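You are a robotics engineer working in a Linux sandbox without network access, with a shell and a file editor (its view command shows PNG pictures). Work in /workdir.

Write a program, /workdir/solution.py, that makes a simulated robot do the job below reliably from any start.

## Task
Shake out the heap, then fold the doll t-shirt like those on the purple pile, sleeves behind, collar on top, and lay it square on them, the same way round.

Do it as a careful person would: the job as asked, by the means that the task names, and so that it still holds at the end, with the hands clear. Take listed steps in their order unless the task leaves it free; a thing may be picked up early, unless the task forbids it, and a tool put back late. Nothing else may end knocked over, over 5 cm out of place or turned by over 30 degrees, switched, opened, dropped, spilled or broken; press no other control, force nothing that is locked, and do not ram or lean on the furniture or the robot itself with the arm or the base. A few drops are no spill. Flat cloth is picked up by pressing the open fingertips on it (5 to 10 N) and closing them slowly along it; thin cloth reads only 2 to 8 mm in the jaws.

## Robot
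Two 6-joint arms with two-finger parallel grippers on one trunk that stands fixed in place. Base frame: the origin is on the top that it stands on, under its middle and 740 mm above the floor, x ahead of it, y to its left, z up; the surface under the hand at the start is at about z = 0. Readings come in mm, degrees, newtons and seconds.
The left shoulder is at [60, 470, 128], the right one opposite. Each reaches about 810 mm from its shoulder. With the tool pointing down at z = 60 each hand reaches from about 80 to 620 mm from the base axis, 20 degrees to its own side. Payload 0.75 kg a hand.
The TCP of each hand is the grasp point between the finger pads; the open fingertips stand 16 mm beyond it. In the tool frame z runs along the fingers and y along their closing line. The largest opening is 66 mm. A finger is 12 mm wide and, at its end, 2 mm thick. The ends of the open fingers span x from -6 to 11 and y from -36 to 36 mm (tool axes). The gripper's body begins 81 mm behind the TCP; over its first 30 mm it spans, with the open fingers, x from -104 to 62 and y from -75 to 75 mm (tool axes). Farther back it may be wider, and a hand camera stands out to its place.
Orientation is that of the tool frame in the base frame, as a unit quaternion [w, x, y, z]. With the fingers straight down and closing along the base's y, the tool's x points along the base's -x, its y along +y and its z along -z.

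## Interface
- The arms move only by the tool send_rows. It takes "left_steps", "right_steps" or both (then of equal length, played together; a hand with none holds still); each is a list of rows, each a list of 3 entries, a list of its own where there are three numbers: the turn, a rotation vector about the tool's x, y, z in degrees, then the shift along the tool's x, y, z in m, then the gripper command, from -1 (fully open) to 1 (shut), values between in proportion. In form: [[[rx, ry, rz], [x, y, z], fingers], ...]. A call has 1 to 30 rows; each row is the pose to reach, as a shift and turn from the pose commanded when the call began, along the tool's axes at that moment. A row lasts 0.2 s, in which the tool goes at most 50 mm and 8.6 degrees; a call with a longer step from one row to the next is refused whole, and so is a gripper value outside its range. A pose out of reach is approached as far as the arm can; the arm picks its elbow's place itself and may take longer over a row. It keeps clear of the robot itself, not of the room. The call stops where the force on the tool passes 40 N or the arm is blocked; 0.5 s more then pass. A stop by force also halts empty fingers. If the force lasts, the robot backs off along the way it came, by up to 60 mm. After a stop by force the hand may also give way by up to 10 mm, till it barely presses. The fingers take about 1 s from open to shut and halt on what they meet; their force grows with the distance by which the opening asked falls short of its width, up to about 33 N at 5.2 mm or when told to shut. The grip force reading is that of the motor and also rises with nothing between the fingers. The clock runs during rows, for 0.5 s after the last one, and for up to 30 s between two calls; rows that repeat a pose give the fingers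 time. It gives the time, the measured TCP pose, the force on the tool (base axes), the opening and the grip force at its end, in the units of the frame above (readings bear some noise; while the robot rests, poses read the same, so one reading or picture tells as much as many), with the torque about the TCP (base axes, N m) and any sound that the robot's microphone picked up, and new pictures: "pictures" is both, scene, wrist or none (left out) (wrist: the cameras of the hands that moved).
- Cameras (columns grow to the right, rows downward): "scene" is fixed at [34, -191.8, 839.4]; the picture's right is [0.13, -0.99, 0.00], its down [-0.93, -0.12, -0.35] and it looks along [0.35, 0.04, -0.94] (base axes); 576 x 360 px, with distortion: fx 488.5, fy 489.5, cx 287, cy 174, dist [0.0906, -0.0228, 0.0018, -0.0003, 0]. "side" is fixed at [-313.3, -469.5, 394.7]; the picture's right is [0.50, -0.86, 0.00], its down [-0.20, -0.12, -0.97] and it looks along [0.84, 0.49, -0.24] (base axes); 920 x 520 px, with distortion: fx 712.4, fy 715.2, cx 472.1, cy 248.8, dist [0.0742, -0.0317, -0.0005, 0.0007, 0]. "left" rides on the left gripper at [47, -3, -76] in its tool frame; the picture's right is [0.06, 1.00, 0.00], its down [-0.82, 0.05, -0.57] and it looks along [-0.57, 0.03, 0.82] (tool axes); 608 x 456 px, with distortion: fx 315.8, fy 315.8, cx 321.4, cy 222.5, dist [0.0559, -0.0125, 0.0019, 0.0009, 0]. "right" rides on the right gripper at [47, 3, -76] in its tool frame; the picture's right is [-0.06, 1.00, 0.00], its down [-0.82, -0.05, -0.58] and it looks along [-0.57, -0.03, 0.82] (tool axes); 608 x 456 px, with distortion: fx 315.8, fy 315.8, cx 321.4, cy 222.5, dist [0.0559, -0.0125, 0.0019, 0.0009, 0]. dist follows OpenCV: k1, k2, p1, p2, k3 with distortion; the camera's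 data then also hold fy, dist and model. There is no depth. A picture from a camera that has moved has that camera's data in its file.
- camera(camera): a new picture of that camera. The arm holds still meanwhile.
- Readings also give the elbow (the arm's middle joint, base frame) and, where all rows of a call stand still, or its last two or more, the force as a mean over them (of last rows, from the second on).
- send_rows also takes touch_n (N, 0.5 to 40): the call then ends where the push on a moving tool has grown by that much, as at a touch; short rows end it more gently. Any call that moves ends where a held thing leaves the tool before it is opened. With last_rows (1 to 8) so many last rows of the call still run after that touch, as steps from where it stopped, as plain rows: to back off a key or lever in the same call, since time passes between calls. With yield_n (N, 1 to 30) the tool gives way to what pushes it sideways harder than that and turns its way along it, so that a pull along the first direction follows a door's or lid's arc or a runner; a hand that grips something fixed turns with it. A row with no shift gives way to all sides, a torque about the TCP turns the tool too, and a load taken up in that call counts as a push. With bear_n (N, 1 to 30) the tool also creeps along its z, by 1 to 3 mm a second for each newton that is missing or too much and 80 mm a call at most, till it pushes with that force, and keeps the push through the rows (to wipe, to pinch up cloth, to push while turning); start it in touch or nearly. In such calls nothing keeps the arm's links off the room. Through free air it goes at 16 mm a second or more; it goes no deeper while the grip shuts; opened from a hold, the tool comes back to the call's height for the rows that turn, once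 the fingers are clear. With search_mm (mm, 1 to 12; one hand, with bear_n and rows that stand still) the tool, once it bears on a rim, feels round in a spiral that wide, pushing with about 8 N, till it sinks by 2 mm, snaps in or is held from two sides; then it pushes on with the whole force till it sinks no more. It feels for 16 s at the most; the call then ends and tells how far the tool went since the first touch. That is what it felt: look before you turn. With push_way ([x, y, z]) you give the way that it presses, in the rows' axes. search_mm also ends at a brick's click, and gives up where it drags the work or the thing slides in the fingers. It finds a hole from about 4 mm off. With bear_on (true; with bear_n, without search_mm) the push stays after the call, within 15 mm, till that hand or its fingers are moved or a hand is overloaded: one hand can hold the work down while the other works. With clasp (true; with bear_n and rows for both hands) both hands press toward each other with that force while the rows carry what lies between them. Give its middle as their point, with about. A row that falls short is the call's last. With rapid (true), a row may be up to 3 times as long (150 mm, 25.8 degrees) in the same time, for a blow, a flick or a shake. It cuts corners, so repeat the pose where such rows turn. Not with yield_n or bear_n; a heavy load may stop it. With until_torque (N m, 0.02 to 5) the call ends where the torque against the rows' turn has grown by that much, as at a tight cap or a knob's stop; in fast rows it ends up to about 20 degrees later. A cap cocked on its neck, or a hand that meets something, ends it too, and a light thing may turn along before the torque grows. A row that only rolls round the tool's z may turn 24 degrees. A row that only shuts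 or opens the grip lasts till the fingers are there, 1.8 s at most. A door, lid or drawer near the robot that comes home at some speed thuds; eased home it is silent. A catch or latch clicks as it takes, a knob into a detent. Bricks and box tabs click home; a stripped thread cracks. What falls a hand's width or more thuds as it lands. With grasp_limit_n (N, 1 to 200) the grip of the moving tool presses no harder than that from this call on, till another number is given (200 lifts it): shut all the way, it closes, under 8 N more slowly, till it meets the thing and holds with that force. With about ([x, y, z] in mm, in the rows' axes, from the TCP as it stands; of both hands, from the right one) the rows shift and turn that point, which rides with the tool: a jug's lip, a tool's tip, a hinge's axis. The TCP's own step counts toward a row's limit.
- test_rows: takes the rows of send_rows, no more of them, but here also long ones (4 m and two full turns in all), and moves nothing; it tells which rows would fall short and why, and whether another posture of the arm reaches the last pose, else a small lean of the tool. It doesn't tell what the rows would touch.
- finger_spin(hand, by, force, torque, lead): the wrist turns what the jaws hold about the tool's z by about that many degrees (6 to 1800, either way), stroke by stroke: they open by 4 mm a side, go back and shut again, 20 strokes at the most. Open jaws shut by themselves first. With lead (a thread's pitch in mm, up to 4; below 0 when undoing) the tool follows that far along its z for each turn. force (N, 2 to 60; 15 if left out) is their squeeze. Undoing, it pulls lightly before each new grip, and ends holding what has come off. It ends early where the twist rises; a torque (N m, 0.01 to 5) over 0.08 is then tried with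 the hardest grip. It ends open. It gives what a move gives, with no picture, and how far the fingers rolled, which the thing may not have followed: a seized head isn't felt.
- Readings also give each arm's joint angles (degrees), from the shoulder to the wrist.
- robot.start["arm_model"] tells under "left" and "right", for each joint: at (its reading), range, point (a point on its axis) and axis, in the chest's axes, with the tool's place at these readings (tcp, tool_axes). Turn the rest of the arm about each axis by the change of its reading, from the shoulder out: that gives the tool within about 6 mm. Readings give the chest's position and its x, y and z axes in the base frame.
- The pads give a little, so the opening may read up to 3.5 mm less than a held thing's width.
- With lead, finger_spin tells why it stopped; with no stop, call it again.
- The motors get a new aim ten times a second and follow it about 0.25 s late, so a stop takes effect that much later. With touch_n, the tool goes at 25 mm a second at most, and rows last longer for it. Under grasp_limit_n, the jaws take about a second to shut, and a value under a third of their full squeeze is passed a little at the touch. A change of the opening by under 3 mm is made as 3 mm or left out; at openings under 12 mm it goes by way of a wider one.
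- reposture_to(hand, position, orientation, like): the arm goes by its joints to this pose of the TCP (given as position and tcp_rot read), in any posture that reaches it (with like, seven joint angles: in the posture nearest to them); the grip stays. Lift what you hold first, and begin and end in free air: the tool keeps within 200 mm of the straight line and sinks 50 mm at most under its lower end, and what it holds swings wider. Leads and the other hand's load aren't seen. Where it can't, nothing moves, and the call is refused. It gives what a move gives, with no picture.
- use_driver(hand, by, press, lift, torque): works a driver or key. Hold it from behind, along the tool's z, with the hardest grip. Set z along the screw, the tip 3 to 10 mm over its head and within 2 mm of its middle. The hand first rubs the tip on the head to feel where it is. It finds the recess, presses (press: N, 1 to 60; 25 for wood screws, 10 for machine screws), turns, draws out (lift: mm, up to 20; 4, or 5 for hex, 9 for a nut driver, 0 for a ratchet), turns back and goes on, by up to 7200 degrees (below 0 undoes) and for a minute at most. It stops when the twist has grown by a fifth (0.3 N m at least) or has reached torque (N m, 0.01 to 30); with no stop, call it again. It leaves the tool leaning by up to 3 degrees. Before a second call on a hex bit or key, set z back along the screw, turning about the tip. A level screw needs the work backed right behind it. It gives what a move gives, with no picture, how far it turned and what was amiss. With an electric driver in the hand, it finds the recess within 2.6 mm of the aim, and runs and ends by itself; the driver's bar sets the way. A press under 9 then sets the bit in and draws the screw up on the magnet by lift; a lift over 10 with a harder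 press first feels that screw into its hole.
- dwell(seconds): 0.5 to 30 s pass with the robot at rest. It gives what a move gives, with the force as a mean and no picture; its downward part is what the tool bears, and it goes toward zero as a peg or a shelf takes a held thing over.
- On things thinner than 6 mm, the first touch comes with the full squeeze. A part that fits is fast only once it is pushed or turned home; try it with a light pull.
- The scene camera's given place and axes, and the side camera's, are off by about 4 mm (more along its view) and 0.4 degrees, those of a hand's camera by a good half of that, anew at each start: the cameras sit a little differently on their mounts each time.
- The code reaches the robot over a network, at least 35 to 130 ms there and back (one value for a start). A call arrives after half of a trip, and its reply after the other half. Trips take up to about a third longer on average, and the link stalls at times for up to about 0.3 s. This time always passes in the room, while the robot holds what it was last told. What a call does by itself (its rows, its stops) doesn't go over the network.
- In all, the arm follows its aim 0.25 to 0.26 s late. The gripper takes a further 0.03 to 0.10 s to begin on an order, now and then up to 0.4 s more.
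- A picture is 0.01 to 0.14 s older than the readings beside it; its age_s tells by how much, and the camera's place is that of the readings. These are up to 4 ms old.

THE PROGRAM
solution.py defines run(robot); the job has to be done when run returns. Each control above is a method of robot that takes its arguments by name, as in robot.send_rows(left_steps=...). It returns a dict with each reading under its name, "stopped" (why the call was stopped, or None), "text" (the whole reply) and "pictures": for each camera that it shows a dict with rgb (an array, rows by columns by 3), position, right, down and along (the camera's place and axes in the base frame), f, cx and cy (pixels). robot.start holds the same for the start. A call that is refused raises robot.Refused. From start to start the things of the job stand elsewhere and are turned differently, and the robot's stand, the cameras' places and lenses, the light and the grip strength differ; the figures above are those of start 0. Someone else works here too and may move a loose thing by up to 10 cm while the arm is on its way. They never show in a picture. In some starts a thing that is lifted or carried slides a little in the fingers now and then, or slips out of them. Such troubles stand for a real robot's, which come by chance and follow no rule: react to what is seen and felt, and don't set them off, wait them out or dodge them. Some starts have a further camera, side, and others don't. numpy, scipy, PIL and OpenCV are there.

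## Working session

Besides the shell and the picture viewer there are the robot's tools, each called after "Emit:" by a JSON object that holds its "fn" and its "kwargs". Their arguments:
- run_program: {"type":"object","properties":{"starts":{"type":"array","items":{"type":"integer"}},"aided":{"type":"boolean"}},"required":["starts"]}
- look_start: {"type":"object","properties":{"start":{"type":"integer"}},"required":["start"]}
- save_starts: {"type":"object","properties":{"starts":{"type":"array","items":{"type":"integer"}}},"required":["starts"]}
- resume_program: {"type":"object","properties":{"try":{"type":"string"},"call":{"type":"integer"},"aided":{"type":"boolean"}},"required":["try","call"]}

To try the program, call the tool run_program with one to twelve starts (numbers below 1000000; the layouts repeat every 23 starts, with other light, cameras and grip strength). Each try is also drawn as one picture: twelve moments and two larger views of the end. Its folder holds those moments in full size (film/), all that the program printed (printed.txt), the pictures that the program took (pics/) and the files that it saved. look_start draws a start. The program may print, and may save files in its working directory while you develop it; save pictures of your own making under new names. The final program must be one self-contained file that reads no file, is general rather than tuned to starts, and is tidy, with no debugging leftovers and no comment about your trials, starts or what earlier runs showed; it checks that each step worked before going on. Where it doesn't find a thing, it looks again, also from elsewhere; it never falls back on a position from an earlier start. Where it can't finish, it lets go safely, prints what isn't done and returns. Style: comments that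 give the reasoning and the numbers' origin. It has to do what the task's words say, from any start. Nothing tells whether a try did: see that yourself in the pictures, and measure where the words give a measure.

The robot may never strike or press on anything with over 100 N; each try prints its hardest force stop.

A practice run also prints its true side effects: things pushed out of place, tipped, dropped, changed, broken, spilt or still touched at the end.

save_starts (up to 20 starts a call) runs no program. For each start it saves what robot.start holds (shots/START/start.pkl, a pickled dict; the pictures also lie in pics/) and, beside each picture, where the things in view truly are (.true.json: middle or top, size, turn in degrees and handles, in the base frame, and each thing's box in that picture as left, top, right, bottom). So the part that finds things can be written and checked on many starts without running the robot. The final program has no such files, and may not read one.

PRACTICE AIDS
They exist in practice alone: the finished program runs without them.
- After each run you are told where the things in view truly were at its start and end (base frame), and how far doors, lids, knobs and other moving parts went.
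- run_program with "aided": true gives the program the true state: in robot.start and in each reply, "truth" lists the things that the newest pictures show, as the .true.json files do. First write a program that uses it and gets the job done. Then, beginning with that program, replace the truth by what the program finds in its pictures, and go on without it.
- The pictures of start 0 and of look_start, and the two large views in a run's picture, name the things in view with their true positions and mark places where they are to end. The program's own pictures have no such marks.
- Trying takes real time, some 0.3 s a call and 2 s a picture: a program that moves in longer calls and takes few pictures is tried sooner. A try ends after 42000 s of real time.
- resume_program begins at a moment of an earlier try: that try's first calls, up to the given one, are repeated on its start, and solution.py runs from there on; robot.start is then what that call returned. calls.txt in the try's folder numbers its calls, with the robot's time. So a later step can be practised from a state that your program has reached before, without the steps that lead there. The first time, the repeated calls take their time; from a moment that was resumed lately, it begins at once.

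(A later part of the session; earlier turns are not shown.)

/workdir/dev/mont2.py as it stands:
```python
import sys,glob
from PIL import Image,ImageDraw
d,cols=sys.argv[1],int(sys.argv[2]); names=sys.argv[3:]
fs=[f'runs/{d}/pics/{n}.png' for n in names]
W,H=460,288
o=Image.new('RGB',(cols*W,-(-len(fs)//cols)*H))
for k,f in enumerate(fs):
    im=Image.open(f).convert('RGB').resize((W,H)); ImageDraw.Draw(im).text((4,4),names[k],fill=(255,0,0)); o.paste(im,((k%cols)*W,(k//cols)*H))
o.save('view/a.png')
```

```bash
cd /workdir; sed -n 460,900p dev/main.py
```

```text
    """
    for spot in spots:
        beyond = -sample(depth_map(view.inside), spot)
        if beyond > -10.0:
            aim = spot + 0.5 * beyond * unit(heading(GRID[view.inside].mean(0) - spot))
            picture = overlook(arms, 'left' if spot[1] > -60.0 else 'right', aim)
            offset, _ = offset_between(view, View(picture, view.height, hidden=hidden), spot, beyond + 200.0, 40.0)
            log(' fill', spot, offset, _)
            view.fill(View(picture, view.height, offset, hidden))
            park(arms)


# ---------------------------------------------------------------- seeing: patterns fitted to the maps
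def mirrored(side):
    return [(a, -b) for a, b in reversed(side)]


def edge_points(line):
    """Points and outward normals along a line that runs anticlockwise round the cloth."""
    points, normals = [], []
    for a, b in zip(np.array(line[:-1], float), np.array(line[1:], float)):
        length = np.linalg.norm(b - a)
        count = max(2, int(length / 10))
        points += [a + (b - a) * (k + 0.5) / count for k in range(count)]
        normals += [np.array([b[1] - a[1], a[0] - b[0]]) / length] * count
    return np.array(points), np.array(normals)


def fit_edges(parts, centre, reach, angles):
    """The frame in which lines best match the edges of their masks, and the mean misfit.

    parts holds (mask, known, line). The first line's middle is sought within reach of centre, coarsely, then finely.
    Probes 4 mm to each side of a line should find the mask's edge at that distance. Under 5 is a good fit.
    """
    patterns = [edge_points(line) for _, _, line in parts]
    anchor = patterns[0][0].mean(0)
    probes = [(np.where(known, depth_map(mask, known), np.nan),
               np.vstack([points - 4 * normals, points + 4 * normals]) - anchor, np.repeat([4.0, -4.0], len(points)))
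              for (mask, known, _), (points, normals) in zip(parts, patterns)]

    def misfit(spots, angle):  # a stray edge counts 15 at most and an unknown one 4, as a poor match
        turning = np.array([unit(angle), unit(angle + 90.0)])
        errors = np.hstack([np.abs(sample(depth, spots[:, None] + points @ turning) - wanted)
                            for depth, points, wanted in probes])
        return np.nan_to_num(np.minimum(errors, 15.0), nan=4.0).mean(1)

    def best_of(centre, reach, step, choices):
        spots = centre + np.stack(np.meshgrid(*[np.arange(-reach, reach + 0.1, step)] * 2), -1).reshape(-1, 2)
        table = np.array([misfit(spots, angle) for angle in choices])
        k, n = np.unravel_index(table.argmin(), table.shape)
        return table[k, n], spots[n], choices[k]

    _, spot, angle = best_of(centre, reach, 7.0, angles)
    cost, spot, angle = best_of(spot, 9.0, 1.5, angle + np.arange(-6.0, 6.1, 1.0))
    return Frame(Frame(spot, angle).place(-anchor), angle), float(cost)


def fit_near(parts, guess, reach, swing):
    """As fit_edges, within reach and swing of the frame that is guessed."""
    centre = guess.place(edge_points(parts[0][2])[0].mean(0))
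    return fit_edges(parts, centre, reach, guess.angle + np.arange(-swing, swing + 1.0, 6.0))


# The shirt's pattern, measured on it as it lies flat, from the middle between the collar's two points.
LENGTH, HALF_WIDTH = 338.0, 128.0
COLLAR_SIDE = [(-9.0, 18.0), (0.0, 41.0), (-20.0, 74.0)]
COLLAR = mirrored(COLLAR_SIDE) + COLLAR_SIDE
CHEST_SIDE = [(-104.0, 18.0), (-115.0, 38.0), (-140.0, 45.0), (-165.0, 36.0)]  # the upper part of the print
CHEST = mirrored(CHEST_SIDE) + CHEST_SIDE
# The side creases' distance from the middle at shoulder and hem, for the right side (-1) and the left (1). They lie
# within the pile's 81, as the springy folds unroll later on: the right one, which is made first, a little while the
# other is made, and both by up to 20 mm at the hem while the strip is halved. The hem has to stay hidden even so.
CREASES = {-1: (68.0, 66.0), 1: (78.0, 62.0)}
HALF_STRIP = 66.0  # half the width that this leaves at the hem
# A folded shirt of the pile and its print, measured from its middle. Each is 20 thick, and its face is rounded.
FOLDED_HALF = np.array([89.0, 81.5])  # half its length and width
FOLDED_SIDE = [(74.0, 15.0), (84.0, 38.0), (72.0, 52.0), (66.0, 72.0), (40.0, 80.0), (-66.0, 73.0), (-86.0, 59.0)]
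PRINT_SIDE = [(-25.0, 28.0), (-45.0, 46.0), (-72.0, 46.0), (-86.0, 32.0)]
Look = namedtuple('Look', 'face rim mark')  # the height of the top face's rim, its outline and the print's
PILE = Look(33.0, *(mirrored(side) + side + mirrored(side)[:1] for side in (FOLDED_SIDE, PRINT_SIDE)))
STACK_FACE = 60.0  # with the new shirt on it

# Places for a hand to look at when something is not found. The right hand's three cover its reach between them.
OUTSKIRTS = [(250.0, 200.0), (450.0, 120.0), (620.0, -80.0), (600.0, -380.0), (330.0, -520.0)]
LOOKOUTS = [(260.0, -440.0), (440.0, -440.0), (300.0, -290.0)]

Sight = namedtuple('Sight', 'view mask')
Shirt = namedtuple('Shirt', 'frame length open_sides misfit')  # sides are 1 for left and -1 for right


def footprint(pile, margin):
    """The cells under the pile, taken as a square, and within the margin round it."""
    return (np.abs(pile.local(GRID)) < 82.0 + margin).all(-1)


def around(mask):
    """The cells that a thing on the table may cover in a view at the pile's height, where it shifts by up to 12 mm."""
    return depth_map(mask) > -12.0


def see_shirt(arms, pile, spots=()):
    """The loose shirt: the largest purple thing beside the pile.

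    The view is filled in where it misses one of the spots or cuts the shirt off. If the shirt does not show at all,
    the hands search the outskirts of the area that they reach.
    """
    park(arms)
    hidden = footprint(pile, 20.0)
    view = View(arms.picture('scene'), 5.0, hidden=hidden)  # the edge of the spread shirt is about that high
    truths(arms, 'LOOK')
    found = purple_things(view)
    fill_in(arms, view, np.array([*spots, *(outline(found[0])[::20] if found else OUTSKIRTS)]), hidden)
    found = purple_things(view)
    if not found:
        raise Halt('the shirt is not to be seen')
    return Sight(view, found[0])


def see_lying(arms, pile, guess):
    """Find collar and hem of the shirt that lies near the guess, and which of its sleeves still stick out."""
    spots = guess.place([(0.0, 0.0), (-15.0, 65.0), (-15.0, -65.0), (-LENGTH, 100.0), (-LENGTH, -100.0)])
    sight = see_shirt(arms, pile, spots)
    for reach in (42.0, 140.0):  # the wider search is for a shirt that someone has moved
        collar, collar_misfit = fit_near([(sight.mask, sight.view.known, COLLAR)], guess, reach, 18.0)
        if collar_misfit < 4.5:
            break
    edge = Frame(collar.origin, guess.angle).local(outline(sight.mask))
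    length = -edge[np.abs(edge[:, 1]) < 8.0, 0].min(initial=0.0)
    upper = edge[edge[:, 0] > -170.0, 1]  # the sleeves end 146 from the collar
    open_sides = [side for side in (-1, 1) if (side * upper).max(initial=0.0) > HALF_WIDTH]
    left, right = (side * (HALF_WIDTH if side in open_sides else HALF_STRIP) for side in (1, -1))
    skirt = [(70.0, left), (0.0, left), (0.0, right), (70.0, right)]
    hem = Frame(collar.origin, guess.angle).moved(-length)
    hem, hem_misfit = fit_near([(sight.mask, sight.view.known, skirt)], hem, 56.0, 18.0)
    axis = collar.origin - hem.origin
    log('lying', collar.origin, collar.angle, collar_misfit, '|', hem.origin, hem.angle, hem_misfit, '|', heading(axis), np.linalg.norm(axis))
    frame = Frame(collar.origin, heading(axis))
    return sight, Shirt(frame, float(np.linalg.norm(axis)), open_sides, max(collar_misfit, hem_misfit))


def top_face(view, mask):
    """The mask without the side that the camera sees under the face, which takes up two thirds of the height."""
    side = (view.camera[:2] - GRID) * 0.67 * view.height / view.camera[2]
    return mask & sample(mask | ~view.known, GRID + side)


def fit_pile(view, look, guess):
    """Fits of the look round each print in the view, as (frame, misfit).

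    A part of a square fits it four ways, so only the quarter turn round the guess is tried, if there is one.
    """
    angles = guess.angle + np.arange(-48.0, 49.0, 6.0) if guess else np.arange(0.0, 360.0, 6.0)
    for mark in prints(view.orange):
        near = view.cloth & (np.linalg.norm(GRID - GRID[mark].mean(0), axis=-1) < 190.0)  # the far corners are at 160
        if (view.purple & near).sum() > mark.sum():
            known = view.wood | near
            yield fit_edges([(top_face(view, near), known, look.rim), (mark, known, look.mark)],
                            GRID[near].mean(0), 63.0, angles)


def pile_views(arms, height, guess, hidden):
    """One view after another: the scene camera's, then the right hand's of the guess and of the lookouts."""
    park(arms, aloft=True)
    yield View(arms.picture('scene'), height, hidden=hidden)
    for spot in ([guess.origin] if guess else []) + LOOKOUTS:
        yield View(overlook(arms, 'right', np.array(spot)), height, hidden=hidden)


def see_pile(arms, look, guess=None, hidden=NOTHING):
    """The pile's frame, from the first view that shows two thirds of it and fits its look."""
    for view in pile_views(arms, look.face, guess, hidden):
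        pile, misfit = min(fit_pile(view, look, guess), key=lambda fit: fit[1], default=(None, np.inf))
        log('PILE', *(() if pile is None else (pile.origin, pile.angle, misfit, view.known[footprint(pile, 0.0)].mean())))
        truths(arms, ' rel', pile)
        if misfit < 7.0 and view.known[footprint(pile, 0.0)].mean() > 0.65:
            return pile
    raise Halt('the pile is not to be seen')


def fold_end(view, pile):
    """How far ahead of the pile's middle the cloth begins: normally at the folds' end, far behind it."""
    cloth = pile.local(GRID[top_face(view, cleaned(view.cloth, 300.0))])
    return cloth[np.abs(cloth[:, 1]) < 65.0, 0].min(initial=0.0)


def see_top(arms, pile):
    """The pile with the new shirt on it: its frame, the look by which it is followed from now on, and the top collar.

    The collar is None where it does not show as it should.
    """
    aside = ~footprint(pile, 90.0)
    for view in pile_views(arms, STACK_FACE, pile, aside):
        fill_in(arms, view, pile.place(mirrored(FOLDED_SIDE) + FOLDED_SIDE), aside)
        things, marks = purple_things(view), prints(view.orange)
        if things and marks:
            break
    else:
        raise Halt('the folded shirt is not to be seen')
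    pile = pile.moved(np.clip(fold_end(view, pile) + 95.0, -60.0, 15.0))  # the round folds show 95 behind the middle
    lines = []
    for mask in (top_face(view, things[0]), marks[0]):
        corners = cv2.approxPolyDP(pile.local(outline(mask)).astype(np.float32), 3.0, True)[:, 0]
        corners = corners[::1 if cv2.contourArea(corners, oriented=True) > 0 else -1]
        lines.append(np.vstack([corners, corners[:1]]))
    # The print tells the top collar from the pile's, whose points may show up to 20 mm beyond it.
    for beyond in (0.0, 10.0, 20.0):
        parts = [(things[0], view.known, COLLAR), (marks[0], view.known, np.array(CHEST) - [beyond, 0.0])]
        points, misfit = fit_near(parts, pile.moved(90.0), 42.0, 18.0)
        if misfit < 4.0:
            break
    collar = points.moved(-beyond)
    log('TOP', pile.miss(collar), misfit, lines[0].min(0), lines[0].max(0), 'in', pile.origin, pile.angle)
    truths(arms, 'LAID')
    snap(arms)
    return pile, Look(STACK_FACE, *lines), collar if misfit < 5.0 else None


# ---------------------------------------------------------------- pinching, carrying and letting go
Grasp = namedtuple('Grasp', 'pose spot cost')
# The jaws read 0 when empty, 1.4 on a fold of one ply, and 3 to 8 on one of front and back, with or without a flap.
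EMPTY, TWO_PLIES, NOT_SHUT = 0.5, 2.2, 16.0


def grasp_options(hand, mask, spot, closings, facing, width, tilts=range(-35, 51, 5)):
    """Pinches near the spot, best first: along one of the closing directions, with the camera within 90 degrees of
    facing, and with the fingers' whole way on the cloth, even if they land 5 mm off. Costs are in mm from the spot."""
    depth = depth_map(mask)
    centres = spot + np.stack(np.meshgrid(*[np.arange(-40.0, 41.0, 2.0)] * 2), -1).reshape(-1, 2)
    options = []
    for closing in closings:
        line = np.linspace(-width / 2, width / 2, 12)[:, None] * unit(closing)
        cost = np.linalg.norm(centres - spot, axis=1)
        for side in (-11.0, 0.0, 11.0):  # half a finger's width and those 5 mm
            under = sample(depth, centres[:, None] + line + side * unit(closing + 90.0))
            cost += 2.0 * np.maximum(0.0, (under <= 0).mean(1) * width - 4.0)
            if len(closings) > 1:  # where there is a choice, stay along the edge, off the heap's other layers
                cost += 0.15 * under.max(1)
        centre = centres[cost.argmin()]
        twist = wrap(facing + (closing - facing) % 180.0 - 90.0 - radial(hand, centre))
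        yaw = radial(hand, centre) + twist
        for tilt in tilts:  # tilted about the closing line, so that both fingertips touch
            pose = Pose(at(centre, 0.0), yaw, tilt * unit(yaw), width)
            excess = strain(hand, pose.raised(3.0))  # 30 is eased by a lean of 8 degrees, which a pinch just bears
            within_stops = abs(twist) < 148 and abs(wrist_angles(hand, pose)[1]) < 155  # of the wrist's roll
            if within_stops and room(hand, pose) > 10 and excess < 30:
                awkward = 0.03 * abs(twist) + 0.004 * (tilt - 5.0) ** 2 + excess
                options.append(Grasp(pose, spot, cost.min() + awkward))
    return sorted(options, key=lambda grasp: grasp.cost)


def choose(options, gap=40.0):
    """The best pair of grasps that leaves this gap between the arms."""
    pairs = sorted(((a, b) for a in options['left'] for b in options['right']), key=lambda p: p[0].cost + p[1].cost)
    for left, right in pairs[:3000]:
        if clearance(left.pose, right.pose) > gap:
            return {'left': left, 'right': right}
    raise Halt('the two hands cannot both reach the shirt')


def set_down(arms, aims):
    """Bring the open fingertips straight down onto the cloth at their aims, and let the press build up.

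    They may be 10 mm lower than they read, so the lag is taken up well above, before they can push the cloth along.
    """
    arms.move(arms.allowing({hand: [aim.raised(28.0)] for hand, aim in aims.items()}))
    arms.move({hand: [aim.shifted(np.clip(arms.lag(hand), -12, 12), 10.0)] for hand, aim in aims.items()})
    for hand in aims:  # one at a time, as a call has one way to press for both
        arms.press({hand: [arms.pose[hand]] * 9}, PRESS)


def step_over(arms, aims):
    """Open the fingers while they still press, which spreads out what they gathered, and set them down at new aims."""
    opened = {hand: arms.pose[hand].but(width=aim.width) for hand, aim in aims.items()}
    back = {hand: -0.45 * aim.lean for hand, aim in aims.items()}  # leaning hands rise away from each other
    # An arm that sags by 30 mm has to rise this far, or its fingers drag the cloth along.
    arms.move({hand: [opened[hand], opened[hand].shifted(back[hand], 52.0), aim.shifted(back[hand], 45.0)]
               for hand, aim in aims.items()})
    set_down(arms, aims)


def touch(arms, sight, grasps, height=0.0):
    """Set both hands down for their grasps, aiming by their own cameras. Returns the aims."""
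    log(' grasp', [(hand, g.pose.tip[:2], round(g.pose.yaw), g.pose.lean) for hand, g in grasps.items()])
    arms.move({hand: [grasp.pose.raised(95.0), grasp.pose.raised(35.0 + height)] for hand, grasp in grasps.items()})
    aims = {}
    for hand, (pose, _, _) in grasps.items():
        if pose.lean @ unit(pose.yaw) < 27.0:  # tilted more, the camera looks too flat, and the last offset serves
            close_up = View(arms.picture(hand), sight.view.height)
            offset, match = offset_between(sight.view, close_up, pose.tip, 60.0, 24.0)
            log(' offset', hand, offset, match * 100)
            if match < 0.6:  # that is, the views differ in over a fifth of their cells
                raise Halt('the shirt is no longer where it was seen')
            arms.offset[hand] = offset
        # Under the press the soft arm slides outward and along its lean.
        aims[hand] = pose.shifted(arms.offset[hand] - 2.0 * unit(radial(hand, pose.tip)) - 0.1 * pose.lean, height)
    set_down(arms, aims)
    return aims


def gather(arms, aims, nudges):
    """Pinch, and again, wider and nudged, where a hand holds too little.

    Returns where on the map the held cloth lay, with the height that the hand read there. That is taken before the
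    pinch, as a hand that slides while it closes takes the cloth along.
    """
    grips = {}
    for enough, last in ((TWO_PLIES, False), (TWO_PLIES, False), (EMPTY, True)):
        grips.update({hand: arms.measured(hand).tip - at(arms.offset[hand], 0.0) for hand in aims})
        arms.pinch(aims)
        rep(arms, 'pinch', aims)
        aims = {hand: aim.shifted(nudges[hand]).but(width=aim.width + 6.0)
                for hand, aim in aims.items() if not enough <= arms.width(hand) < NOT_SHUT}
        if not aims:
            return grips
        if not last:
            step_over(arms, aims)
    raise Halt('the fingers closed empty')


def take(arms, sight, options):
    """Pinch front and back of the shirt with both hands. A second try goes toward the edge, where the two join."""
    grasps, nudges = choose(options), {}
    for hand, (pose, spot, _) in grasps.items():
        closing = unit(pose.yaw + 90.0)
        nudges[hand] = np.clip((spot - pose.tip[:2]) @ closing, -5.0, 5.0) * closing
    return gather(arms, touch(arms, sight, grasps), nudges)


def carry(arms, ways, **options):
    """Move, and check that the hands still hold the cloth."""
    arms.move(ways, **options)
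    if min(arms.width(hand) for hand in ways) < EMPTY:
        raise Halt('the shirt slipped from the fingers')


def together(*stations):
    """The hands' ways through stations that each hold a pose for both."""
    return {hand: [station[hand] for station in stations] for hand in HANDS}


def let_go(arms, aways):
    """Open just enough to free the fold, and leave by the given way, so that the fingers do not lift it again."""
    opened = {hand: arms.pose[hand].but(width=28.0) for hand in aways}
    arms.move({hand: [opened[hand], opened[hand].shifted(5.0 * away, 2.0), opened[hand].shifted(17.0 * away, 45.0)]
               for hand, away in aways.items()}, step=16)


def slip_off(arms, back):
    """Leave a fold that the leaning fingers lie under: open about the lower finger and draw out sideways."""
    ways = {}
    for hand, pose in arms.pose.items():
        upper = pose.axes[:, 1] * np.sign(pose.axes[2, 1])
        opened = pose.but(tip=pose.tip + 12.0 * abs(upper[2]) * upper, width=30.0)
        ways[hand] = [opened, opened.shifted(24.0 * back, 14.0), opened.shifted(26.0 * back, 50.0)]
    arms.move(ways, step=12)


def release(arms):
    """After a failed step: lower whatever is still held to the pile's height, let go and draw the hands clear."""
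    holding = {hand: pose for hand, pose in arms.pose.items() if pose.width == 0 and arms.width(hand) >= EMPTY}
    if holding:
        lowered = {hand: [pose.but(tip=at(pose.tip, min(pose.tip[2], STACK_FACE)))] for hand, pose in holding.items()}
        arms.attempt(lowered, step=30)
    arms.attempt({hand: [pose.but(width=max(pose.width, 30.0))] for hand, pose in arms.pose.items()}, rest=2)
    with suppress(Halt):
        park(arms)


def press_and_slide(arms, rows, force=5.0):
    """Slide cloth under the open fingertips. The poses lie a row apart, 10 mm over the touch."""
    arms.move({hand: [poses[0].raised(75.0), poses[0]] for hand, poses in rows.items()})
    # Four rows on the spot let the press build up, and one at the end lets the arm catch up.
    rows = {hand: [eased(hand, pose) for pose in poses[:1] * 4 + poses + poses[-1:]] for hand, poses in rows.items()}
    if not arms.press(rows, force):
        raise Halt('a hand was stopped on the cloth')
    rep(arms, 'slid', rows)


# ---------------------------------------------------------------- shaking out and smoothing
# Where the shirt is spread: lying across in front of the robot, so that the left hand has both shoulders in reach and
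# the right hand both corners of the hem.
SPREAD = Frame((345.0, 98.0), 75.0)
SPAN = 172.0  # half the distance between the pinches on the cuffs that leaves the shirt just taut


def abreast(centre, z, half, turn=0.0, leans=(24.0, 24.0)):
    """Both hands shut, facing each other on a line that is turned so far from the base's y."""
    out = unit(90.0 + turn)
    return {hand: Pose(at(np.array(centre) + side * half * out, z), turn - side * 90.0, -side * inward * out, 0.0)
            for hand, side, inward in zip(HANDS, (1, -1), leans)}


def shake_out(arms, sight, again):
    """Take the shirt by its cuffs; lift, shake and lay it down. The sleeves are the heap's two farthest ends, and once
    it has been laid down by them, they are what reaches farthest to its sides."""
    edge = outline(sight.mask)
    chords = edge[:, None] - edge
    spans = np.abs(chords @ SPREAD.left) if again else np.linalg.norm(chords, axis=-1)
    ends = sorted(edge[list(np.unravel_index(spans.argmax(), spans.shape))], key=lambda p: -p[1])
    # The fingers close along the cuffs, roughly across the line between the ends; along it they catch the body too.
    closings = heading(ends[0] - ends[1]) + np.arange(90.0, 151.0, 10.0)
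    take(arms, sight, {hand: grasp_options(hand, sight.mask, end, closings, radial(hand, end), 42.0)
                       for hand, end in zip(HANDS, ends)})
    # One hand rises first, which draws its sleeve out of the heap without winding the body round the other.
    # At a height of 380 the shirt hangs free.
    rises = {'right': (70.0, [(360, 250, 125), (330, 380, 125), (320, 380, SPAN)]),
             'left': (22.0, [(330, 25, 70), (330, 115, 75), (320, 380, SPAN)])}
    carry(arms, {hand: [arms.pose[hand].raised(first)] + [abreast((x, -45), z, half)[hand] for x, z, half in then]
                 for hand, (first, then) in rises.items()})
    # Two quick strokes of 100 mm shake it. Rapid rows cut corners, so each turning point is given twice.
    high = {hand: eased(hand, pose.raised(40.0)) for hand, pose in arms.pose.items()}
    strokes = (-100.0, -100.0, 0.0, 0.0) * 2 + (-40.0,)
    carry(arms, together(high))
    carry(arms, {hand: [pose.raised(z) for z in strokes] for hand, pose in high.items()}, step=140, rapid=True, rest=2)
    rep(arms, 'shaken')
    # The hem touches down first and trails. The hands overshoot and come back, so that the yoke, which hangs over the
    # line between the cuffs, lands flat; the slack that this leaves is a pleat across the chest.
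    way = [abreast((310, -70), 340, SPAN, part * SPREAD.angle, (12.0, 12.0)) for part in (0.33, 0.67)]
    way += [abreast(SPREAD.place([ahead, 0]), z, half, SPREAD.angle, (-4.0, 0.0))
            for ahead, z, half in ((-205, 300, SPAN), (-197, 230, SPAN), (8, 100, SPAN), (-95, 12, SPAN + 4))]
    carry(arms, together(*way))
    rep(arms, 'laid')
    let_go(arms, {'left': SPREAD.left, 'right': -SPREAD.left})


def smooth(arms, shirt):
    """One hand holds the collar down while the other wipes the hem away by the missing length and 24 mm for slip.

    Both press some 30 mm within the cloth, and their bodies lean apart, out of each other's way.
    """
    frame = shirt.frame
    holder = Pose(at(frame.place([-28.0, 0.0]), 10.0), frame.angle - 180.0, -31.0 * frame.ahead, 62.0)
    wiper = Pose(at(frame.place([32.0 - shirt.length, 0.0]), 10.0), frame.angle, 31.0 * frame.ahead, 62.0)
    wipe = [wiper.shifted(-pull * frame.ahead) for pull in np.arange(0.0, LENGTH - shirt.length + 30.0, 12.0)]
    press_and_slide(arms, {'left': [holder] * len(wipe), 'right': wipe})


# ---------------------------------------------------------------- folding the sides behind
def tuck(arms, sight, shirt):
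    """Fold an open side under, by two pinches on the crease, closed across it.
```

```bash
cd /workdir; sed -n 900,1400p dev/main.py
```

```text
    The pinches rise inward to the top, where side and sleeve hang free, then sink outward, so that this flap trails
    and comes to lie underneath. They end just beyond where they began, which draws the body flat.
    """
    frame, side = shirt.frame, shirt.open_sides[0]
    out = side * frame.left
    # The sleeves reach 135 and 125 beyond the creases. The second lift is no higher, so that the first fold stays down.
    top = 145.0 if len(shirt.open_sides) == 2 else 125.0
    # The pinches lie some 20 mm within the shoulder seam and the hem.
    spots = frame.place(np.column_stack([(-42.0, 18.0 - shirt.length), side * np.array(CREASES[side])]))
    grips = take(arms, sight, {hand: grasp_options(hand, sight.mask, spot, [frame.angle + 90.0], facing, 40.0)
                               for hand, spot, facing in zip(HANDS, spots, (frame.angle - 180.0, frame.angle))})
    log(' from', frame.local(grips['left'][:2]), frame.local(grips['right'][:2]))
    held = dict(arms.pose)
    # The hands draw 10 mm apart to keep the crease taut, and by what the shirt lacks of its length.
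    taut = {hand: grips[hand][:2] + arms.offset[hand] + apart * frame.ahead
            for hand, apart in zip(HANDS, (5.0, -5.0 - max(0.0, LENGTH - shirt.length)))}

    def way(*stations):  # each tells how far out, how high, and how far the hands have rolled over with the fold
        return {hand: [pose.but(tip=at(taut[hand] + outward * out, z), lean=pose.lean - roll * out)
                       for outward, z, roll in stations] for hand, pose in held.items()}

    carry(arms, way((-30, 40, 0), (-0.9 * top, 0.85 * top, 10), (-top - 10, top, 25)), step=25)
    carry(arms, way((-0.8 * top, 0.85 * top, 30), (-40, 58, 40), (-8, 26, 45), (8, 17, 45)), step=20)
    rep(arms, 'tucked')
    slip_off(arms, out)


# Where the strip lies for the last fold: along the robot's front, with room for the pile behind its hem, and with both
# hands in reach of its waist all the way over the pile.
RUNWAY = Frame((656.0, 12.0), 27.0)


def turn_strip(arms, shirt):
    """Slide the strip to the runway with a hand on each end; lifted, its folds would open."""
    frames = {part: shirt.frame.toward(RUNWAY, part) for part in np.linspace(0.0, 1.0, 22)}

    def way(ahead, apart, z, turn):
        return [Pose(at(frame.place([ahead + part * apart, 0.0]), z), frame.angle + turn, NIL, 30.0)
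                for part, frame in frames.items()]

    # The hands press 60 mm from the ends, where the flaps lie under them, and draw 14 mm apart to keep it straight.
    press_and_slide(arms, {'left': way(-62.0, 7.0, 18.0, -90.0), 'right': way(-280.0, -7.0, 12.0, 90.0)})


def make_strip(arms, pile):
    """Look at the shirt and do what it needs next, till it lies on the runway with both sides folded behind."""
    guess, shakes, trouble = None, 0, 'it does not stay as it is laid'
    for _ in range(14):  # six rounds if all goes well
        try:
            if guess is None:
                if shakes == 3:
                    break
                shake_out(arms, see_shirt(arms, pile), shakes > 0)
                guess, shakes = SPREAD, shakes + 1
            sight, shirt = see_lying(arms, pile, guess)
            guess = shirt.frame
            if shirt.misfit > 7.0:
                guess, trouble = None, 'it does not lie flat'
            elif len(shirt.open_sides) == 2 and shirt.length < LENGTH - 16.0:  # more than ripples take up
                smooth(arms, shirt)
            elif not prints(sight.view.orange & sight.mask):
                guess, trouble = None, 'it does not lie face up'
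            elif shirt.open_sides:
                tuck(arms, sight, shirt)
            elif (np.abs(RUNWAY.miss(shirt.frame)) > (25.0, 25.0, 6.0)).any():
                turn_strip(arms, shirt)
                guess = RUNWAY
            else:
                return sight, shirt
        except Halt as why:
            log('TROUBLE', why)
            trouble = why
            release(arms)
    raise Halt(trouble)


# ---------------------------------------------------------------- pushing the pile
# The open fingers push on one of the pile's sides: the fold, the right, the collar or the left. It then moves square
# to that side and follows wide bends. Places are complex numbers here, and angles radians.
PUSH_WAYS = np.exp(1j * np.radians([0.0, 85.0, 180.0, -85.0]))  # the sides taper by 5 degrees toward the fold
PUSH_EDGES = np.array([82.0, 78.0, 87.0, 78.0])  # from the middle to where the fingers touch
PILE_RIM = np.array([a + 1j * b for a in (-80.0, 0.0, 80.0) for b in (-80.0, 0.0, 80.0)])
PUSH_PRICES = np.array([140.0, 120.0, 200.0, 120.0])  # in mm of way; the fingers can miss the collar's points
# In a bend the push has to act (radius of gyration)^2 / (bend's radius) off the middle: 42 mm at this radius. The
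# fingers stand 35 mm to each side of the hand, which then goes 20 mm off the middle.
TIGHTEST, OFF_CENTRE = 190.0, 20.0
PUSH_HEIGHT = 7.0  # under the middle of the lowest shirt


def swept(spot, angle, shift, turn):
    """Where a steady motion, with its shift in the pile's own axes, takes the pile."""
    return spot + shift * np.sinc(turn / (2 * np.pi)) * np.exp(1j * (angle + turn / 2)), angle + turn


def pushed(pile, shift, turn):
    spot, angle = swept(complex(*pile.origin), np.radians(pile.angle), shift, turn)
    return Frame((spot.real, spot.imag), np.degrees(angle))


def side_of(shift):
    return np.round(np.angle(shift) / (np.pi / 2)).astype(int) % 4


def push_price(shift, turn):
    """In mm of way. Bends count extra, and so does sideways drift, which the pile does not follow."""
    own = shift / PUSH_WAYS[side_of(shift)]
    bend = TIGHTEST * turn / np.maximum(own.real, 1.0)
    price = PUSH_PRICES[side_of(shift)] + own.real + 60.0 * bend ** 2 + 1.5 * own.imag ** 2
    return np.where(np.abs(bend) < 1.01, price, np.inf)


def hindrance(free, spot, angle, shift, turn):
    """A further price where pile or fingers come near something, or the hand has to work close to the wall."""
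    def space(points):
        return sample(free, np.stack([points.real, points.imag], -1))

    parts = np.linspace(0.0, 1.0, 7)[:, None]
    spots, angles = swept(spot, angle, parts * shift, parts * turn)
    rim = space(spots + np.exp(1j * angles) * PILE_RIM[:, None, None]).min(0)
    side = side_of(shift)
    way = np.exp(1j * angles[0]) * PUSH_WAYS[side]
    fingers = spots[0] - way * (PUSH_EDGES[side] + 35.0 + np.array([[-40j], [40j]]))  # where they come down
    squeezes = (np.minimum(rim[[0, -1]].min(0), 18.0) - rim.min(0),  # the pile on its way
                8.0 - rim[-1],  # and at its end
                12.0 - space(fingers).min(0),
                200.0 - np.abs(fingers.mean(0) - complex(*SHOULDER['right'][:2])))  # the hand by its own arm
    by_wall = np.maximum(0.0, SIDE_WALL + 100.0 - fingers.imag.mean(0))
    return 30.0 * np.maximum(squeezes, 0.0).sum(0) + 0.05 * by_wall ** 2


def plan_push(free, pile, goal, slack):
    """The first push (shift, turn) of the cheapest series of up to three that ends well within slack of the goal."""
    choices = np.meshgrid(range(4), np.geomspace(25.0, 320.0, 16), np.linspace(-1.0, 1.0, 9))
    side, length, bend = (a.ravel() for a in choices)
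    shift, turn = PUSH_WAYS[side] * length, bend * length / TIGHTEST
    start, end = ((complex(*frame.origin), np.radians(frame.angle)) for frame in (pile, goal))
    # The first push is one of these or none, the last one of these or a small miss, and the middle one joins the two.
    misses = np.array([a.ravel() for a in np.meshgrid(*[np.linspace(-0.5, 0.5, 5)] * 3)])
    firsts = np.append(push_price(shift, turn) + hindrance(free, *start, shift, turn), 0.0)
    squares = (misses ** 2).sum(0)
    lasts = np.append(push_price(shift, turn) + hindrance(free, *swept(*end, -shift, -turn), shift, turn),
                      np.where(squares < 0.4, 300.0 * squares, np.inf))
    misses *= np.array(slack)[:, None]
    a, alpha = swept(*start, np.append(shift, 0.0), np.append(turn, 0.0))
    b, beta = swept(*end, np.append(-shift, misses[0] + 1j * misses[1]), np.append(-turn, np.radians(misses[2])))
    middle_turn = beta - alpha[:, None]
    middle = (b - a[:, None]) / swept(0.0, alpha[:, None], 1.0, middle_turn)[0]
    prices = firsts[:, None] + push_price(middle, middle_turn) + lasts
    i, j = np.unravel_index(np.argsort(prices, axis=None)[:6000], prices.shape)  # worth checking for room
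    prices = prices[i, j] + hindrance(free, a[i], alpha[i], middle[i, j], middle_turn[i, j])
    i, j = i[prices.argmin()], j[prices.argmin()]
    log('  plan', prices.min(), [(int(side_of(s)), int(abs(s)), int(np.degrees(t))) for s, t in ([(shift[i], turn[i])] if i < len(shift) else []) + [(middle[i, j], middle_turn[i, j])] + ([(shift[j], turn[j])] if j < len(shift) else [])])
    return (shift[i], turn[i]) if i < len(shift) else (middle[i, j], middle_turn[i, j])


def pusher(pile, side, bend, gap, flip):
    """The right hand at a side of the pile, touching it or this gap away.

    Tilted by 10 degrees, the fingers' faces stand upright, so that they meet all its shirts and wedge under none. By
    the wall the hand has to lean over the pile instead, and then stands farther off.
    """
    angle = pile.angle + np.degrees(np.angle(PUSH_WAYS[side]))
    way = Frame(pile.origin, angle)
    for tilt in np.arange(10.0, -31.0, -2.5):
        stand_off = gap and max(gap + 0.5 * min(tilt, 0.0), 24.0 - 0.3 * tilt)
        back = PUSH_EDGES[side] + stand_off + (11.0 if flip % 360 else 6.0)  # the fingertips' faces, as specified
        pose = Pose(at(way.place([-back, -OFF_CENTRE * bend]), PUSH_HEIGHT), angle + flip, tilt * way.ahead, WIDEST)
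        if room('right', pose) > 4 and strain('right', pose) == 0:
            break
    return pose


def push(arms, pile, shift, turn, look):
    """One push on a pile of this look. False where the hand has no room, came down on the pile or was stopped."""
    top = look.face + 18.0  # just over its highest bulge
    side, bend = int(side_of(shift)), np.clip(TIGHTEST * turn / abs(shift), -1.0, 1.0)
    parts = np.linspace(0.0, 1.0, int(max(abs(shift) / 20.0, abs(np.degrees(turn)) / 4.0)) + 2)
    frames = [pushed(pile, part * shift, part * turn) for part in parts]

    def way(flip):  # the pile's place is seen within 20 mm, and its shirts lie up to 15 apart
        return [pusher(frames[0], side, bend, 38.0, flip)] + [pusher(each, side, bend, 0.0, flip) for each in frames]

    def awkwardness(flip):  # the hand may face the pile or away from it
        poses = way(flip)
        twist = max(abs(pose.yaw - radial('right', pose.tip)) for pose in poses)
        upright = sum(10.0 - pose.lean @ unit(pose.yaw - flip) for pose in (poses[0], poses[-1]))
        return 0.1 * twist + 5.0 * max(0.0, twist - 145.0) + 3.0 * max(0.0, -room('right', poses[0])) + upright

    flip = min((0.0, 180.0, -180.0), key=awkwardness)
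    first, *poses = way(flip)
    if room('right', first.raised(top)) < -5.0:  # the hand's model is that much on the safe side
        return False
    if not arms.attempt({'right': [first.raised(top + 45.0), first.raised(top)]}):
        return False
    done = arms.attempt({'right': [first.raised(arms.lag('right')[2] + 2.0)]}, step=20)
    done = done and arms.measured('right').tip[2] < 20.0  # beside the lowest shirt
    log(' down', arms.measured('right').tip - first.tip)
    # The arm sinks by some 5 mm once it moves sideways, and sags and trails differently along the way. Its friction
    # changes sides as the joints reverse, so only a part of each new lag is taken up.
    trim = at(NIL, arms.lag('right')[2] + 7.0)
    for leg in np.array_split(np.arange(len(poses)), len(poses) // 4 + 1):
        done = done and arms.attempt({'right': [poses[k].but(tip=poses[k].tip + trim) for k in leg]}, step=25)
        trim += [0.4, 0.4, 0.7] * (arms.lag('right') - trim)
        trim[2] = max(trim[2], 0.0)  # a hand that stays higher than it is told rests on something
        log('  e', arms.measured('right').tip - poses[leg[-1]].tip, np.linalg.norm(arms.reading['right_contact_force']))
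    log('   tilt', first.lean @ unit(first.yaw - flip), 'flip', flip)
    last = arms.pose['right']
    clear = last.shifted(-np.clip(room('right', last), 8.0, 18.0) * unit(last.yaw - flip))
    return arms.attempt({'right': [clear, clear.raised(top + 30.0)]}, step=30) and done


def bring(arms, pile, look, goal, slack, taken=NOTHING):
    """Push the pile, round the cells that are taken, till it is seen within slack (ahead, left, angle) of the goal."""
    x, y = GRID[..., 0], GRID[..., 1]
    free = depth_map(~(taken | (y < SIDE_WALL) | (x > BACK_WALL) | (np.hypot(x, y) < MAST_FOOT)
                       | (np.linalg.norm(GRID - SHOULDER['right'][:2], axis=-1) < BASE_PLATE)))
    offset, twist = arms.offset['right'], 0.0  # from the pile as it is seen to the pile as the hand meets it
    for patience in (1.0, 1.0, 1.0, 1.0, 1.2, 1.4, 1.6, 1.8, 2.0):  # a small miss can take three pushes to mend
        if np.linalg.norm(goal.miss(pile) / slack) < patience:
            log('BROUGHT', patience, goal.miss(pile), arms.reading['time'])
            return pile
        shift, turn = plan_push(free, pile, goal, slack)
        done = push(arms, Frame(pile.origin + offset, pile.angle + twist), shift, turn, look)
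        aim = pushed(pile, shift, turn)
        pile = see_pile(arms, look, aim if done else pile.toward(aim, 0.5), around(taken))
        log('  off', aim.miss(pile), 'with', offset, twist)
        if done:  # what this push fell short by is allowed for in the next
            way = unit(aim.angle + np.degrees(np.angle(shift)))
            offset = offset + np.clip(0.7 * (aim.origin - pile.origin) @ way, -8.0, 8.0) * way
            twist += np.clip(0.6 * wrap(aim.angle - pile.angle), -4.0, 4.0)
    raise Halt('the pile could not be pushed into place')


# ---------------------------------------------------------------- the last fold, onto the pile
WAIST = -182.0  # the last crease: a folded shirt's length from the collar, and the fold's round
FOLD_END = -75.0  # where the pinches end on the pile; the fold bulges 15 beyond them


def waist_marks(view, frame, side):
    """From a place on the waist, how far ahead the print begins and how far left a side's edge is; NaN if unseen."""
    near = (np.abs(frame.local(GRID)) < 125.0).all(-1)
    mark, cloth = (frame.local(GRID[cleaned(mask & near, 150.0)]) for mask in (view.orange, view.cloth))
    band = side * cloth[np.abs(cloth[:, 0]) < 12.0, 1]
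    return np.array([mark[:, 0].min() if len(mark) else np.nan, side * band.max() if len(band) else np.nan])


def take_waist(arms, sight, shirt):
    """Pinch body and flap near both ends of the last crease. Returns the waist's frame and the places held in it."""
    rough, sides = shirt.frame.moved(WAIST), dict(zip(HANDS, (1, -1)))
    print_ends, edges = zip(*(waist_marks(sight.view, rough, side) for side in sides.values()))
    # The print is a nearer and surer mark than the collar. It ends 8 short of the crease.
    waist = rough.moved(np.clip(print_ends[0] - 8.0, -30.0, 30.0), np.mean(edges))
    half = max(np.ptp(edges) / 2, 68.0)  # less would crowd the hands
    # Near the edges the crease stays straight, but much nearer the flaps slip out. The hands are so close together
    # that they lean apart. They then touch with their fingers' corners, and gather the cloth 3 mm off their middles.
    insets, tilts = {'left': 28.0, 'right': 22.0}, {'left': range(30, 46, 5), 'right': range(-35, -19, 5)}
    spots = {hand: waist.place(sides[hand] * np.array([3.3, half - insets[hand]])) for hand in HANDS}
    grasps = choose({hand: grasp_options(hand, sight.mask, spot, [waist.angle], waist.angle - 90.0, 52.0, tilts[hand])
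                     for hand, spot in spots.items()}, 28.0)
    aims = touch(arms, sight, grasps, 8.0)
    # A crease that is 10 mm askew turns the hem half by 10 degrees, and a leaning hand is off by up to 20 mm. While
    # its fingertips press, the cloth is known to be level with them, and its camera tells within 3 mm where they are.
    unsure = dict(aims)
    for tries_left in (3, 2, 1, 0):
        for hand in list(unsure):
            picture, tip, side = arms.picture(hand), arms.measured(hand).tip, sides[hand]
            from_tip = waist_marks(View(picture, tip[2]), Frame(tip[:2], waist.angle), side)
            place = waist_marks(sight.view, waist, side) - from_tip
            miss = waist.local(spots[hand]) - place
            log(' gauge', hand, 'at', place, 'offset', waist.local(tip[:2]) - place, 'was', Frame(NIL, waist.angle).local(arms.offset[hand]), tip[2])
            if not np.linalg.norm(miss) < 45.0:
                raise Halt('the shirt is no longer where it was seen')
            arms.offset[hand] = tip[:2] - waist.place(place)
            if tries_left and (np.abs(miss) > (2.5, 5.0)).any():  # the joints' play adds to each correction
                aims[hand] = unsure[hand] = aims[hand].shifted(0.85 * (spots[hand] - waist.place(place)))
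            else:
                del unsure[hand]
        if unsure:
            step_over(arms, unsure)
    grips = gather(arms, aims, {hand: -5.0 * side * waist.left for hand, side in sides.items()})
    log(' band', -np.ptp(edges) / 2, np.ptp(edges) / 2, 'grips', waist.local(grips['left'][:2]), waist.local(grips['right'][:2]), 'mid', np.mean(edges), 'z', grips['left'][2], grips['right'][2], 'closed', [waist.local(arms.measured(hand).tip[:2] - arms.offset[hand]) for hand in HANDS])
    # 5 mm outward each takes up the ripples and makes the crease taut. On four plies a hand should read 6 high.
    return waist, {hand: at(waist.local(grip[:2]) + [0.0, 5.0 * sides[hand]], grip[2] - 6.0)
                   for hand, grip in grips.items()}


def halve_onto(arms, waist, grips, pile):
    """Lift the strip at the waist and draw it over the pile: the hem half trails underneath, the collar half on top."""
    held = dict(arms.pose)

    def station(part, z, most=0.0, swing=0.0, farther=0.0):
        # The hands come into line with the pile by half way, so that the cloth has time to follow. They roll back by
        # at most so much, as the mast allows, to lay the pinched ridge down.
        ahead, left, angle = pile.miss(waist)
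        astray = max(0.0, 1.0 - 2.0 * part)
        middle = pile.place([ahead + part * (FOLD_END - ahead) + farther, astray * left])
        now = Frame(middle, pile.angle + astray * angle + swing)
        turn = Frame(NIL, now.angle - waist.angle)
        poses = {}
        for hand, pose in held.items():
            tip = at(now.place(grips[hand][:2]) + arms.offset[hand], z + grips[hand][2])
            rolled = [eased(hand, Pose(tip, pose.yaw + turn.angle, turn.place(pose.lean) + roll * now.ahead, 0.0))
                      for roll in np.arange(most, -25.0, -4.0)]
            fitting = (option for option in rolled if room(hand, option) > 16 and strain(hand, option) == 0)
            poses[hand] = next(fitting, rolled[-1])
        return poses

    def go(*stations):
        carry(arms, arms.allowing(together(*stations)), step=22)
        log('  at', [(arms.measured(hand).tip - stations[-1][hand].tip, arms.width(hand)) for hand in HANDS])

    # The hands stay low till the hem half has turned over, as its side folds would spring open if it hung free. Then
    # they rise, so that the hem is drawn up over the pile's edge rather than against it. Each leg takes up the lag.
    carry(arms, together(station(0.04, 48.0)), step=22)
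    go(station(0.22, 81.0))
    go(station(0.45, 90.0))
    snap(arms)
    go(station(0.62, 100.0))
    go(station(0.78, 106.0))
    snap(arms)
    go(station(0.87, 94.0, 4.0), station(0.94, 70.0, 8.0))
    # The trailing cloth may have taken the pile's top shirt along; its fold, 86 behind the middle, then shows.
    picture, aside = arms.picture('scene'), ~footprint(pile, 90.0)
    slid = np.clip(fold_end(View(picture, PILE.face, hidden=aside), pile) + 86.0, -35.0, 0.0)
    log('MID', slid)
    truths(arms, ' rel', pile)
    # The collar shows too. Over the last 20 mm the hands turn the crease so as to bring it most of the way to the
    # middle, but by no more than 8 degrees, which keeps the fold's corners within 10 mm of the pile's.
    view = View(picture, PILE.face + 12.0, hidden=aside)
    collar, misfit = fit_near([(view.cloth, view.known, COLLAR)], pile.moved(105.0), 35.0, 12.0)
    swing = np.clip(0.8 * np.degrees(pile.miss(collar)[1] / WAIST), -8.0, 8.0) if misfit < 5.0 else 0.0
    log('STEER', pile.miss(collar), misfit, swing)
    truths(arms, 'HELD')
    go(station(1.0, 56.0, 8.0, swing, slid))
    log(' force', np.array(arms.reading['left_contact_force']), np.array(arms.reading['left_joint angles']))
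    rep(arms, 'dragged')
    log(' roll', [round(p.lean @ pile.ahead) for p in arms.pose.values()], 'ends', [pile.local(arms.measured(hand).tip[:2] - arms.offset[hand]) for hand in HANDS])
    snap(arms)
    let_go(arms, {hand: -0.7 * pile.ahead for hand in HANDS})


def draw_back(arms, pile, former):
    """Slide a shirt that was lost on its way off the pile, by its yoke, till it is within 90 mm of its former place."""
    for _ in range(3):
        cloth = GRID[see_shirt(arms, pile.moved(-60.0)).mask]  # its collar may have come as far as the pile's
        ahead = former.local(cloth)[:, 0]
        log('DRAW', ahead.max())
        if ahead.max() > -90.0:
            return
        spots = np.linspace(cloth[ahead > ahead.max() - 100.0].mean(0), former.place([-110.0, 0.0]), 16)
        heights = np.interp(pile.local(spots)[:, 0] - FOLDED_HALF[0], (0.0, 60.0), (STACK_FACE, 18.0))  # down its side
        way = [Pose(at(spot, z), former.angle - 90.0, NIL, 30.0) for spot, z in zip(spots, heights)]
        press_and_slide(arms, {'left': way})


def lay_on(arms, sight, shirt, pile):
    """Halve the strip onto the pile. If a pinch fails or slips, the waist is taken again, halved by then or not."""
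    for _ in range(3):
        try:
            return halve_onto(arms, *take_waist(arms, sight, shirt), pile)
        except Halt as why:
            log('TROUBLE', why)
            trouble = why
        release(arms)
        draw_back(arms, pile, shirt.frame)
        sight, shirt = see_lying(arms, pile, shirt.frame)
    raise trouble


# ---------------------------------------------------------------- squaring the pile
COLLAR_END = 85.0  # where a folded shirt's collar belongs, from its middle
SHOULDERS, YOKE = -28.0, -52.0  # from the collar to the packet's corners, and to just under the neckline


def top_left(pile, collar):
    """How far left of the pile's middle the new shirt lies at its shoulders."""
    return pile.local(collar.place([SHOULDERS, 0.0]))[1]


def best_left(pile, look, collar):
    """Where it lies best: in the middle, unless a side fold has unrolled.

    Whether that is the right one at the shoulder or the left one at the hem, the collar half belongs farther left by
    half as much, up to 10 mm. Only what stands out 5 mm beyond the pile's side can be told from the pile.
    """
    across = look.rim[look.rim[:, 0] > -10.0, 1]
    beyond = {side: (side * across).max() - FOLDED_HALF[1] for side in (1, -1)}
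    unrolled = [out - side * top_left(pile, collar) for side, out in beyond.items() if out > 5.0]
    return np.clip(max(unrolled, default=0.0) / 2, 0.0, 10.0)


def swing_top(arms, pile, off):
    """Swing the collar half about the fold, by the yoke. Under 4 N its sleeves follow, and the pile stays."""
    pivot = pile.place([FOLD_END, 0.0])
    spot = np.array([COLLAR_END + YOKE - FOLD_END, off - 12.0 * np.sign(off)])  # on the leading side, to pull it
    # Arm and cloth trail by 8 mm. More than 12 degrees would put the fold out of square by more than is gained.
    swing = np.clip(-np.degrees((off + 8.0 * np.sign(off)) / (COLLAR_END + SHOULDERS - FOLD_END)), -12.0, 12.0)
    frames = [Frame(pivot, pile.angle + part * swing) for part in (0, 0, 0, 0, 0.25, 0.5, 0.75, 1, 1)]
    way = [Pose(at(frame.place(spot) + arms.offset['right'], STACK_FACE + 2.0), frame.angle, NIL, 60.0)
           for frame in frames]
    press_and_slide(arms, {'right': way}, 4.0)


def centre_top(arms, pile):
    """Swing the new shirt till its shoulders lie over the pile's. Returns what see_top does."""
    pile, look, collar = see_top(arms, pile)
    off = top_left(pile, collar) - best_left(pile, look, collar) if collar else 0.0
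    log('OVER', off)
    if abs(off) < 7.0:  # about as well as it can be seen and swung
        return pile, look, collar
    swing_top(arms, pile, off)
    return see_top(arms, pile)


def line_up_folds(arms, pile, look, before):
    """The upper shirts may have slid back on the lowest one, whose fold they then hide. A push on the folds to 15 mm
    beyond where the pile lay before meets all three. Returns the pile's new place."""
    shift = max(pile.miss(before)[0], 0.0) + 15.0
    log('SLID', shift - 15.0)
    push(arms, Frame(pile.origin + arms.offset['right'], pile.angle), complex(shift), 0.0, look)
    return see_pile(arms, look, pile)


def flaws(pile, look, collar):
    """What is seen to be amiss with the laid shirt, by the 25 mm that the task allows."""
    if collar is None:
        return ['the collar is not seen to lie flat on top']
    ahead, left, _ = pile.miss(collar)
    checks = {'the collar is off the middle': abs(left) > 25.0,
              "the collar is not at the pile's edge": abs(ahead - COLLAR_END) > 25.0,
              'the shirt overhangs the pile': (np.abs(look.rim) > FOLDED_HALF + 25.0).any()}
    return [flaw for flaw, found in checks.items() if found]


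def clear_of_arm(place):
    """This place of the pile or, if the new shirt might touch the right arm's base there, one a little farther out."""
    out = place.origin - SHOULDER['right'][:2]
    lack = BASE_PLATE + 108.0 - np.linalg.norm(out)  # the fold lies 95 from the middle, and a push may end 13 off
    return Frame(place.origin + max(0.0, lack) * unit(heading(out)), place.angle)


# ---------------------------------------------------------------- the job
def stack(arms, sight, shirt, home):
    """Fetch the pile and halve the strip onto it. Returns the pile's place and look, and what is amiss."""
    # The pile's collar end comes to lie 25 behind the hem. The hands make up for the slack as they draw the strip.
    stage = shirt.frame.moved(-shirt.length - 25.0 - FOLDED_HALF[0])
    fetched = bring(arms, home, PILE, stage, (22.0, 16.0, 8.0), sight.mask)
    lay_on(arms, sight, shirt, fetched)
    pile, look, collar = centre_top(arms, fetched)
    return line_up_folds(arms, pile, look, fetched), look, flaws(pile, look, collar)


def run(robot):
    arms, amiss = Arms(robot), []
    undone = 'the shirt is not folded'
    try:
        for hand in HANDS:
            bend_elbow(arms, hand)
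        pile = see_pile(arms, PILE)
        sight, shirt = make_strip(arms, pile)
        snap(arms)
        home = see_pile(arms, PILE, pile, around(sight.mask))
        undone = 'the pile is not back in its place'
        try:
            pile, look, amiss = stack(arms, sight, shirt, home)
            taken = NOTHING
        except Halt as why:  # the pile goes back all the same
            log('HALT', why)
            amiss, look, taken = [f'the shirt is not laid square on the pile, as {why}'], PILE, sight.mask
            release(arms)
            pile = see_pile(arms, look, hidden=around(taken))
        # This slack leaves all its shirts well within the 50 mm and 30 degrees that they may end off.
        bring(arms, pile, look, clear_of_arm(home), (18.0, 20.0, 10.0), taken)
        park(arms, aloft=True)
        snap(arms, 'scene')
        truths(arms, 'END')
        snap(arms)
    except (Halt, robot.Refused) as why:
        amiss.append(f'{undone}, as {why}')
        log('HALT', why)
        release(arms)
    print('Not done: ' + '; '.join(amiss) if amiss else 'The shirt lies folded on the pile.')
```

```bash
cd /workdir; python3 dev/mont2.py 060_start316 3 025_scene 030_scene 047_scene 064_scene 069_scene 073_scene 077_scene 093_scene 099_scene 103_scene 107_scene; cat runs/060_start316/calls.txt | cut -c1-110 | sed -n 40,110p
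```

```text
40 94.0 s send_rows
41 94.8 s send_rows
42 97.2 s send_rows
43 99.6 s send_rows
44 103.6 s send_rows
45 106.2 s send_rows
46 109.3 s send_rows
47 111.5 s send_rows
48 115.2 s send_rows
49 115.3 s camera
50 120.9 s send_rows
51 127.1 s send_rows
52 133.3 s send_rows
53 133.4 s camera
54 134.9 s send_rows
55 135.9 s send_rows
56 136.9 s send_rows
57 137.0 s camera
58 138.4 s send_rows
59 139.4 s send_rows
60 140.4 s send_rows
61 140.5 s camera
62 142.0 s send_rows
63 143.0 s send_rows
64 144.0 s send_rows
65 144.1 s camera
66 145.5 s send_rows
67 146.5 s send_rows
68 147.6 s send_rows
69 147.7 s camera
70 149.1 s send_rows
71 150.1 s send_rows
72 151.1 s send_rows
73 151.2 s camera
74 152.6 s send_rows
75 153.6 s send_rows
76 154.6 s send_rows
77 154.7 s camera
78 159.0 s send_rows
79 160.3 s send_rows
80 165.5 s send_rows
81 166.5 s send_rows
82 166.6 s camera
83 168.0 s send_rows
84 169.0 s send_rows
85 170.2 s send_rows
86 170.3 s camera
87 171.7 s send_rows
88 172.7 s send_rows
89 173.7 s send_rows
90 173.8 s camera
91 175.1 s send_rows
92 176.1 s send_rows
93 177.3 s send_rows
94 178.3 s send_rows
```

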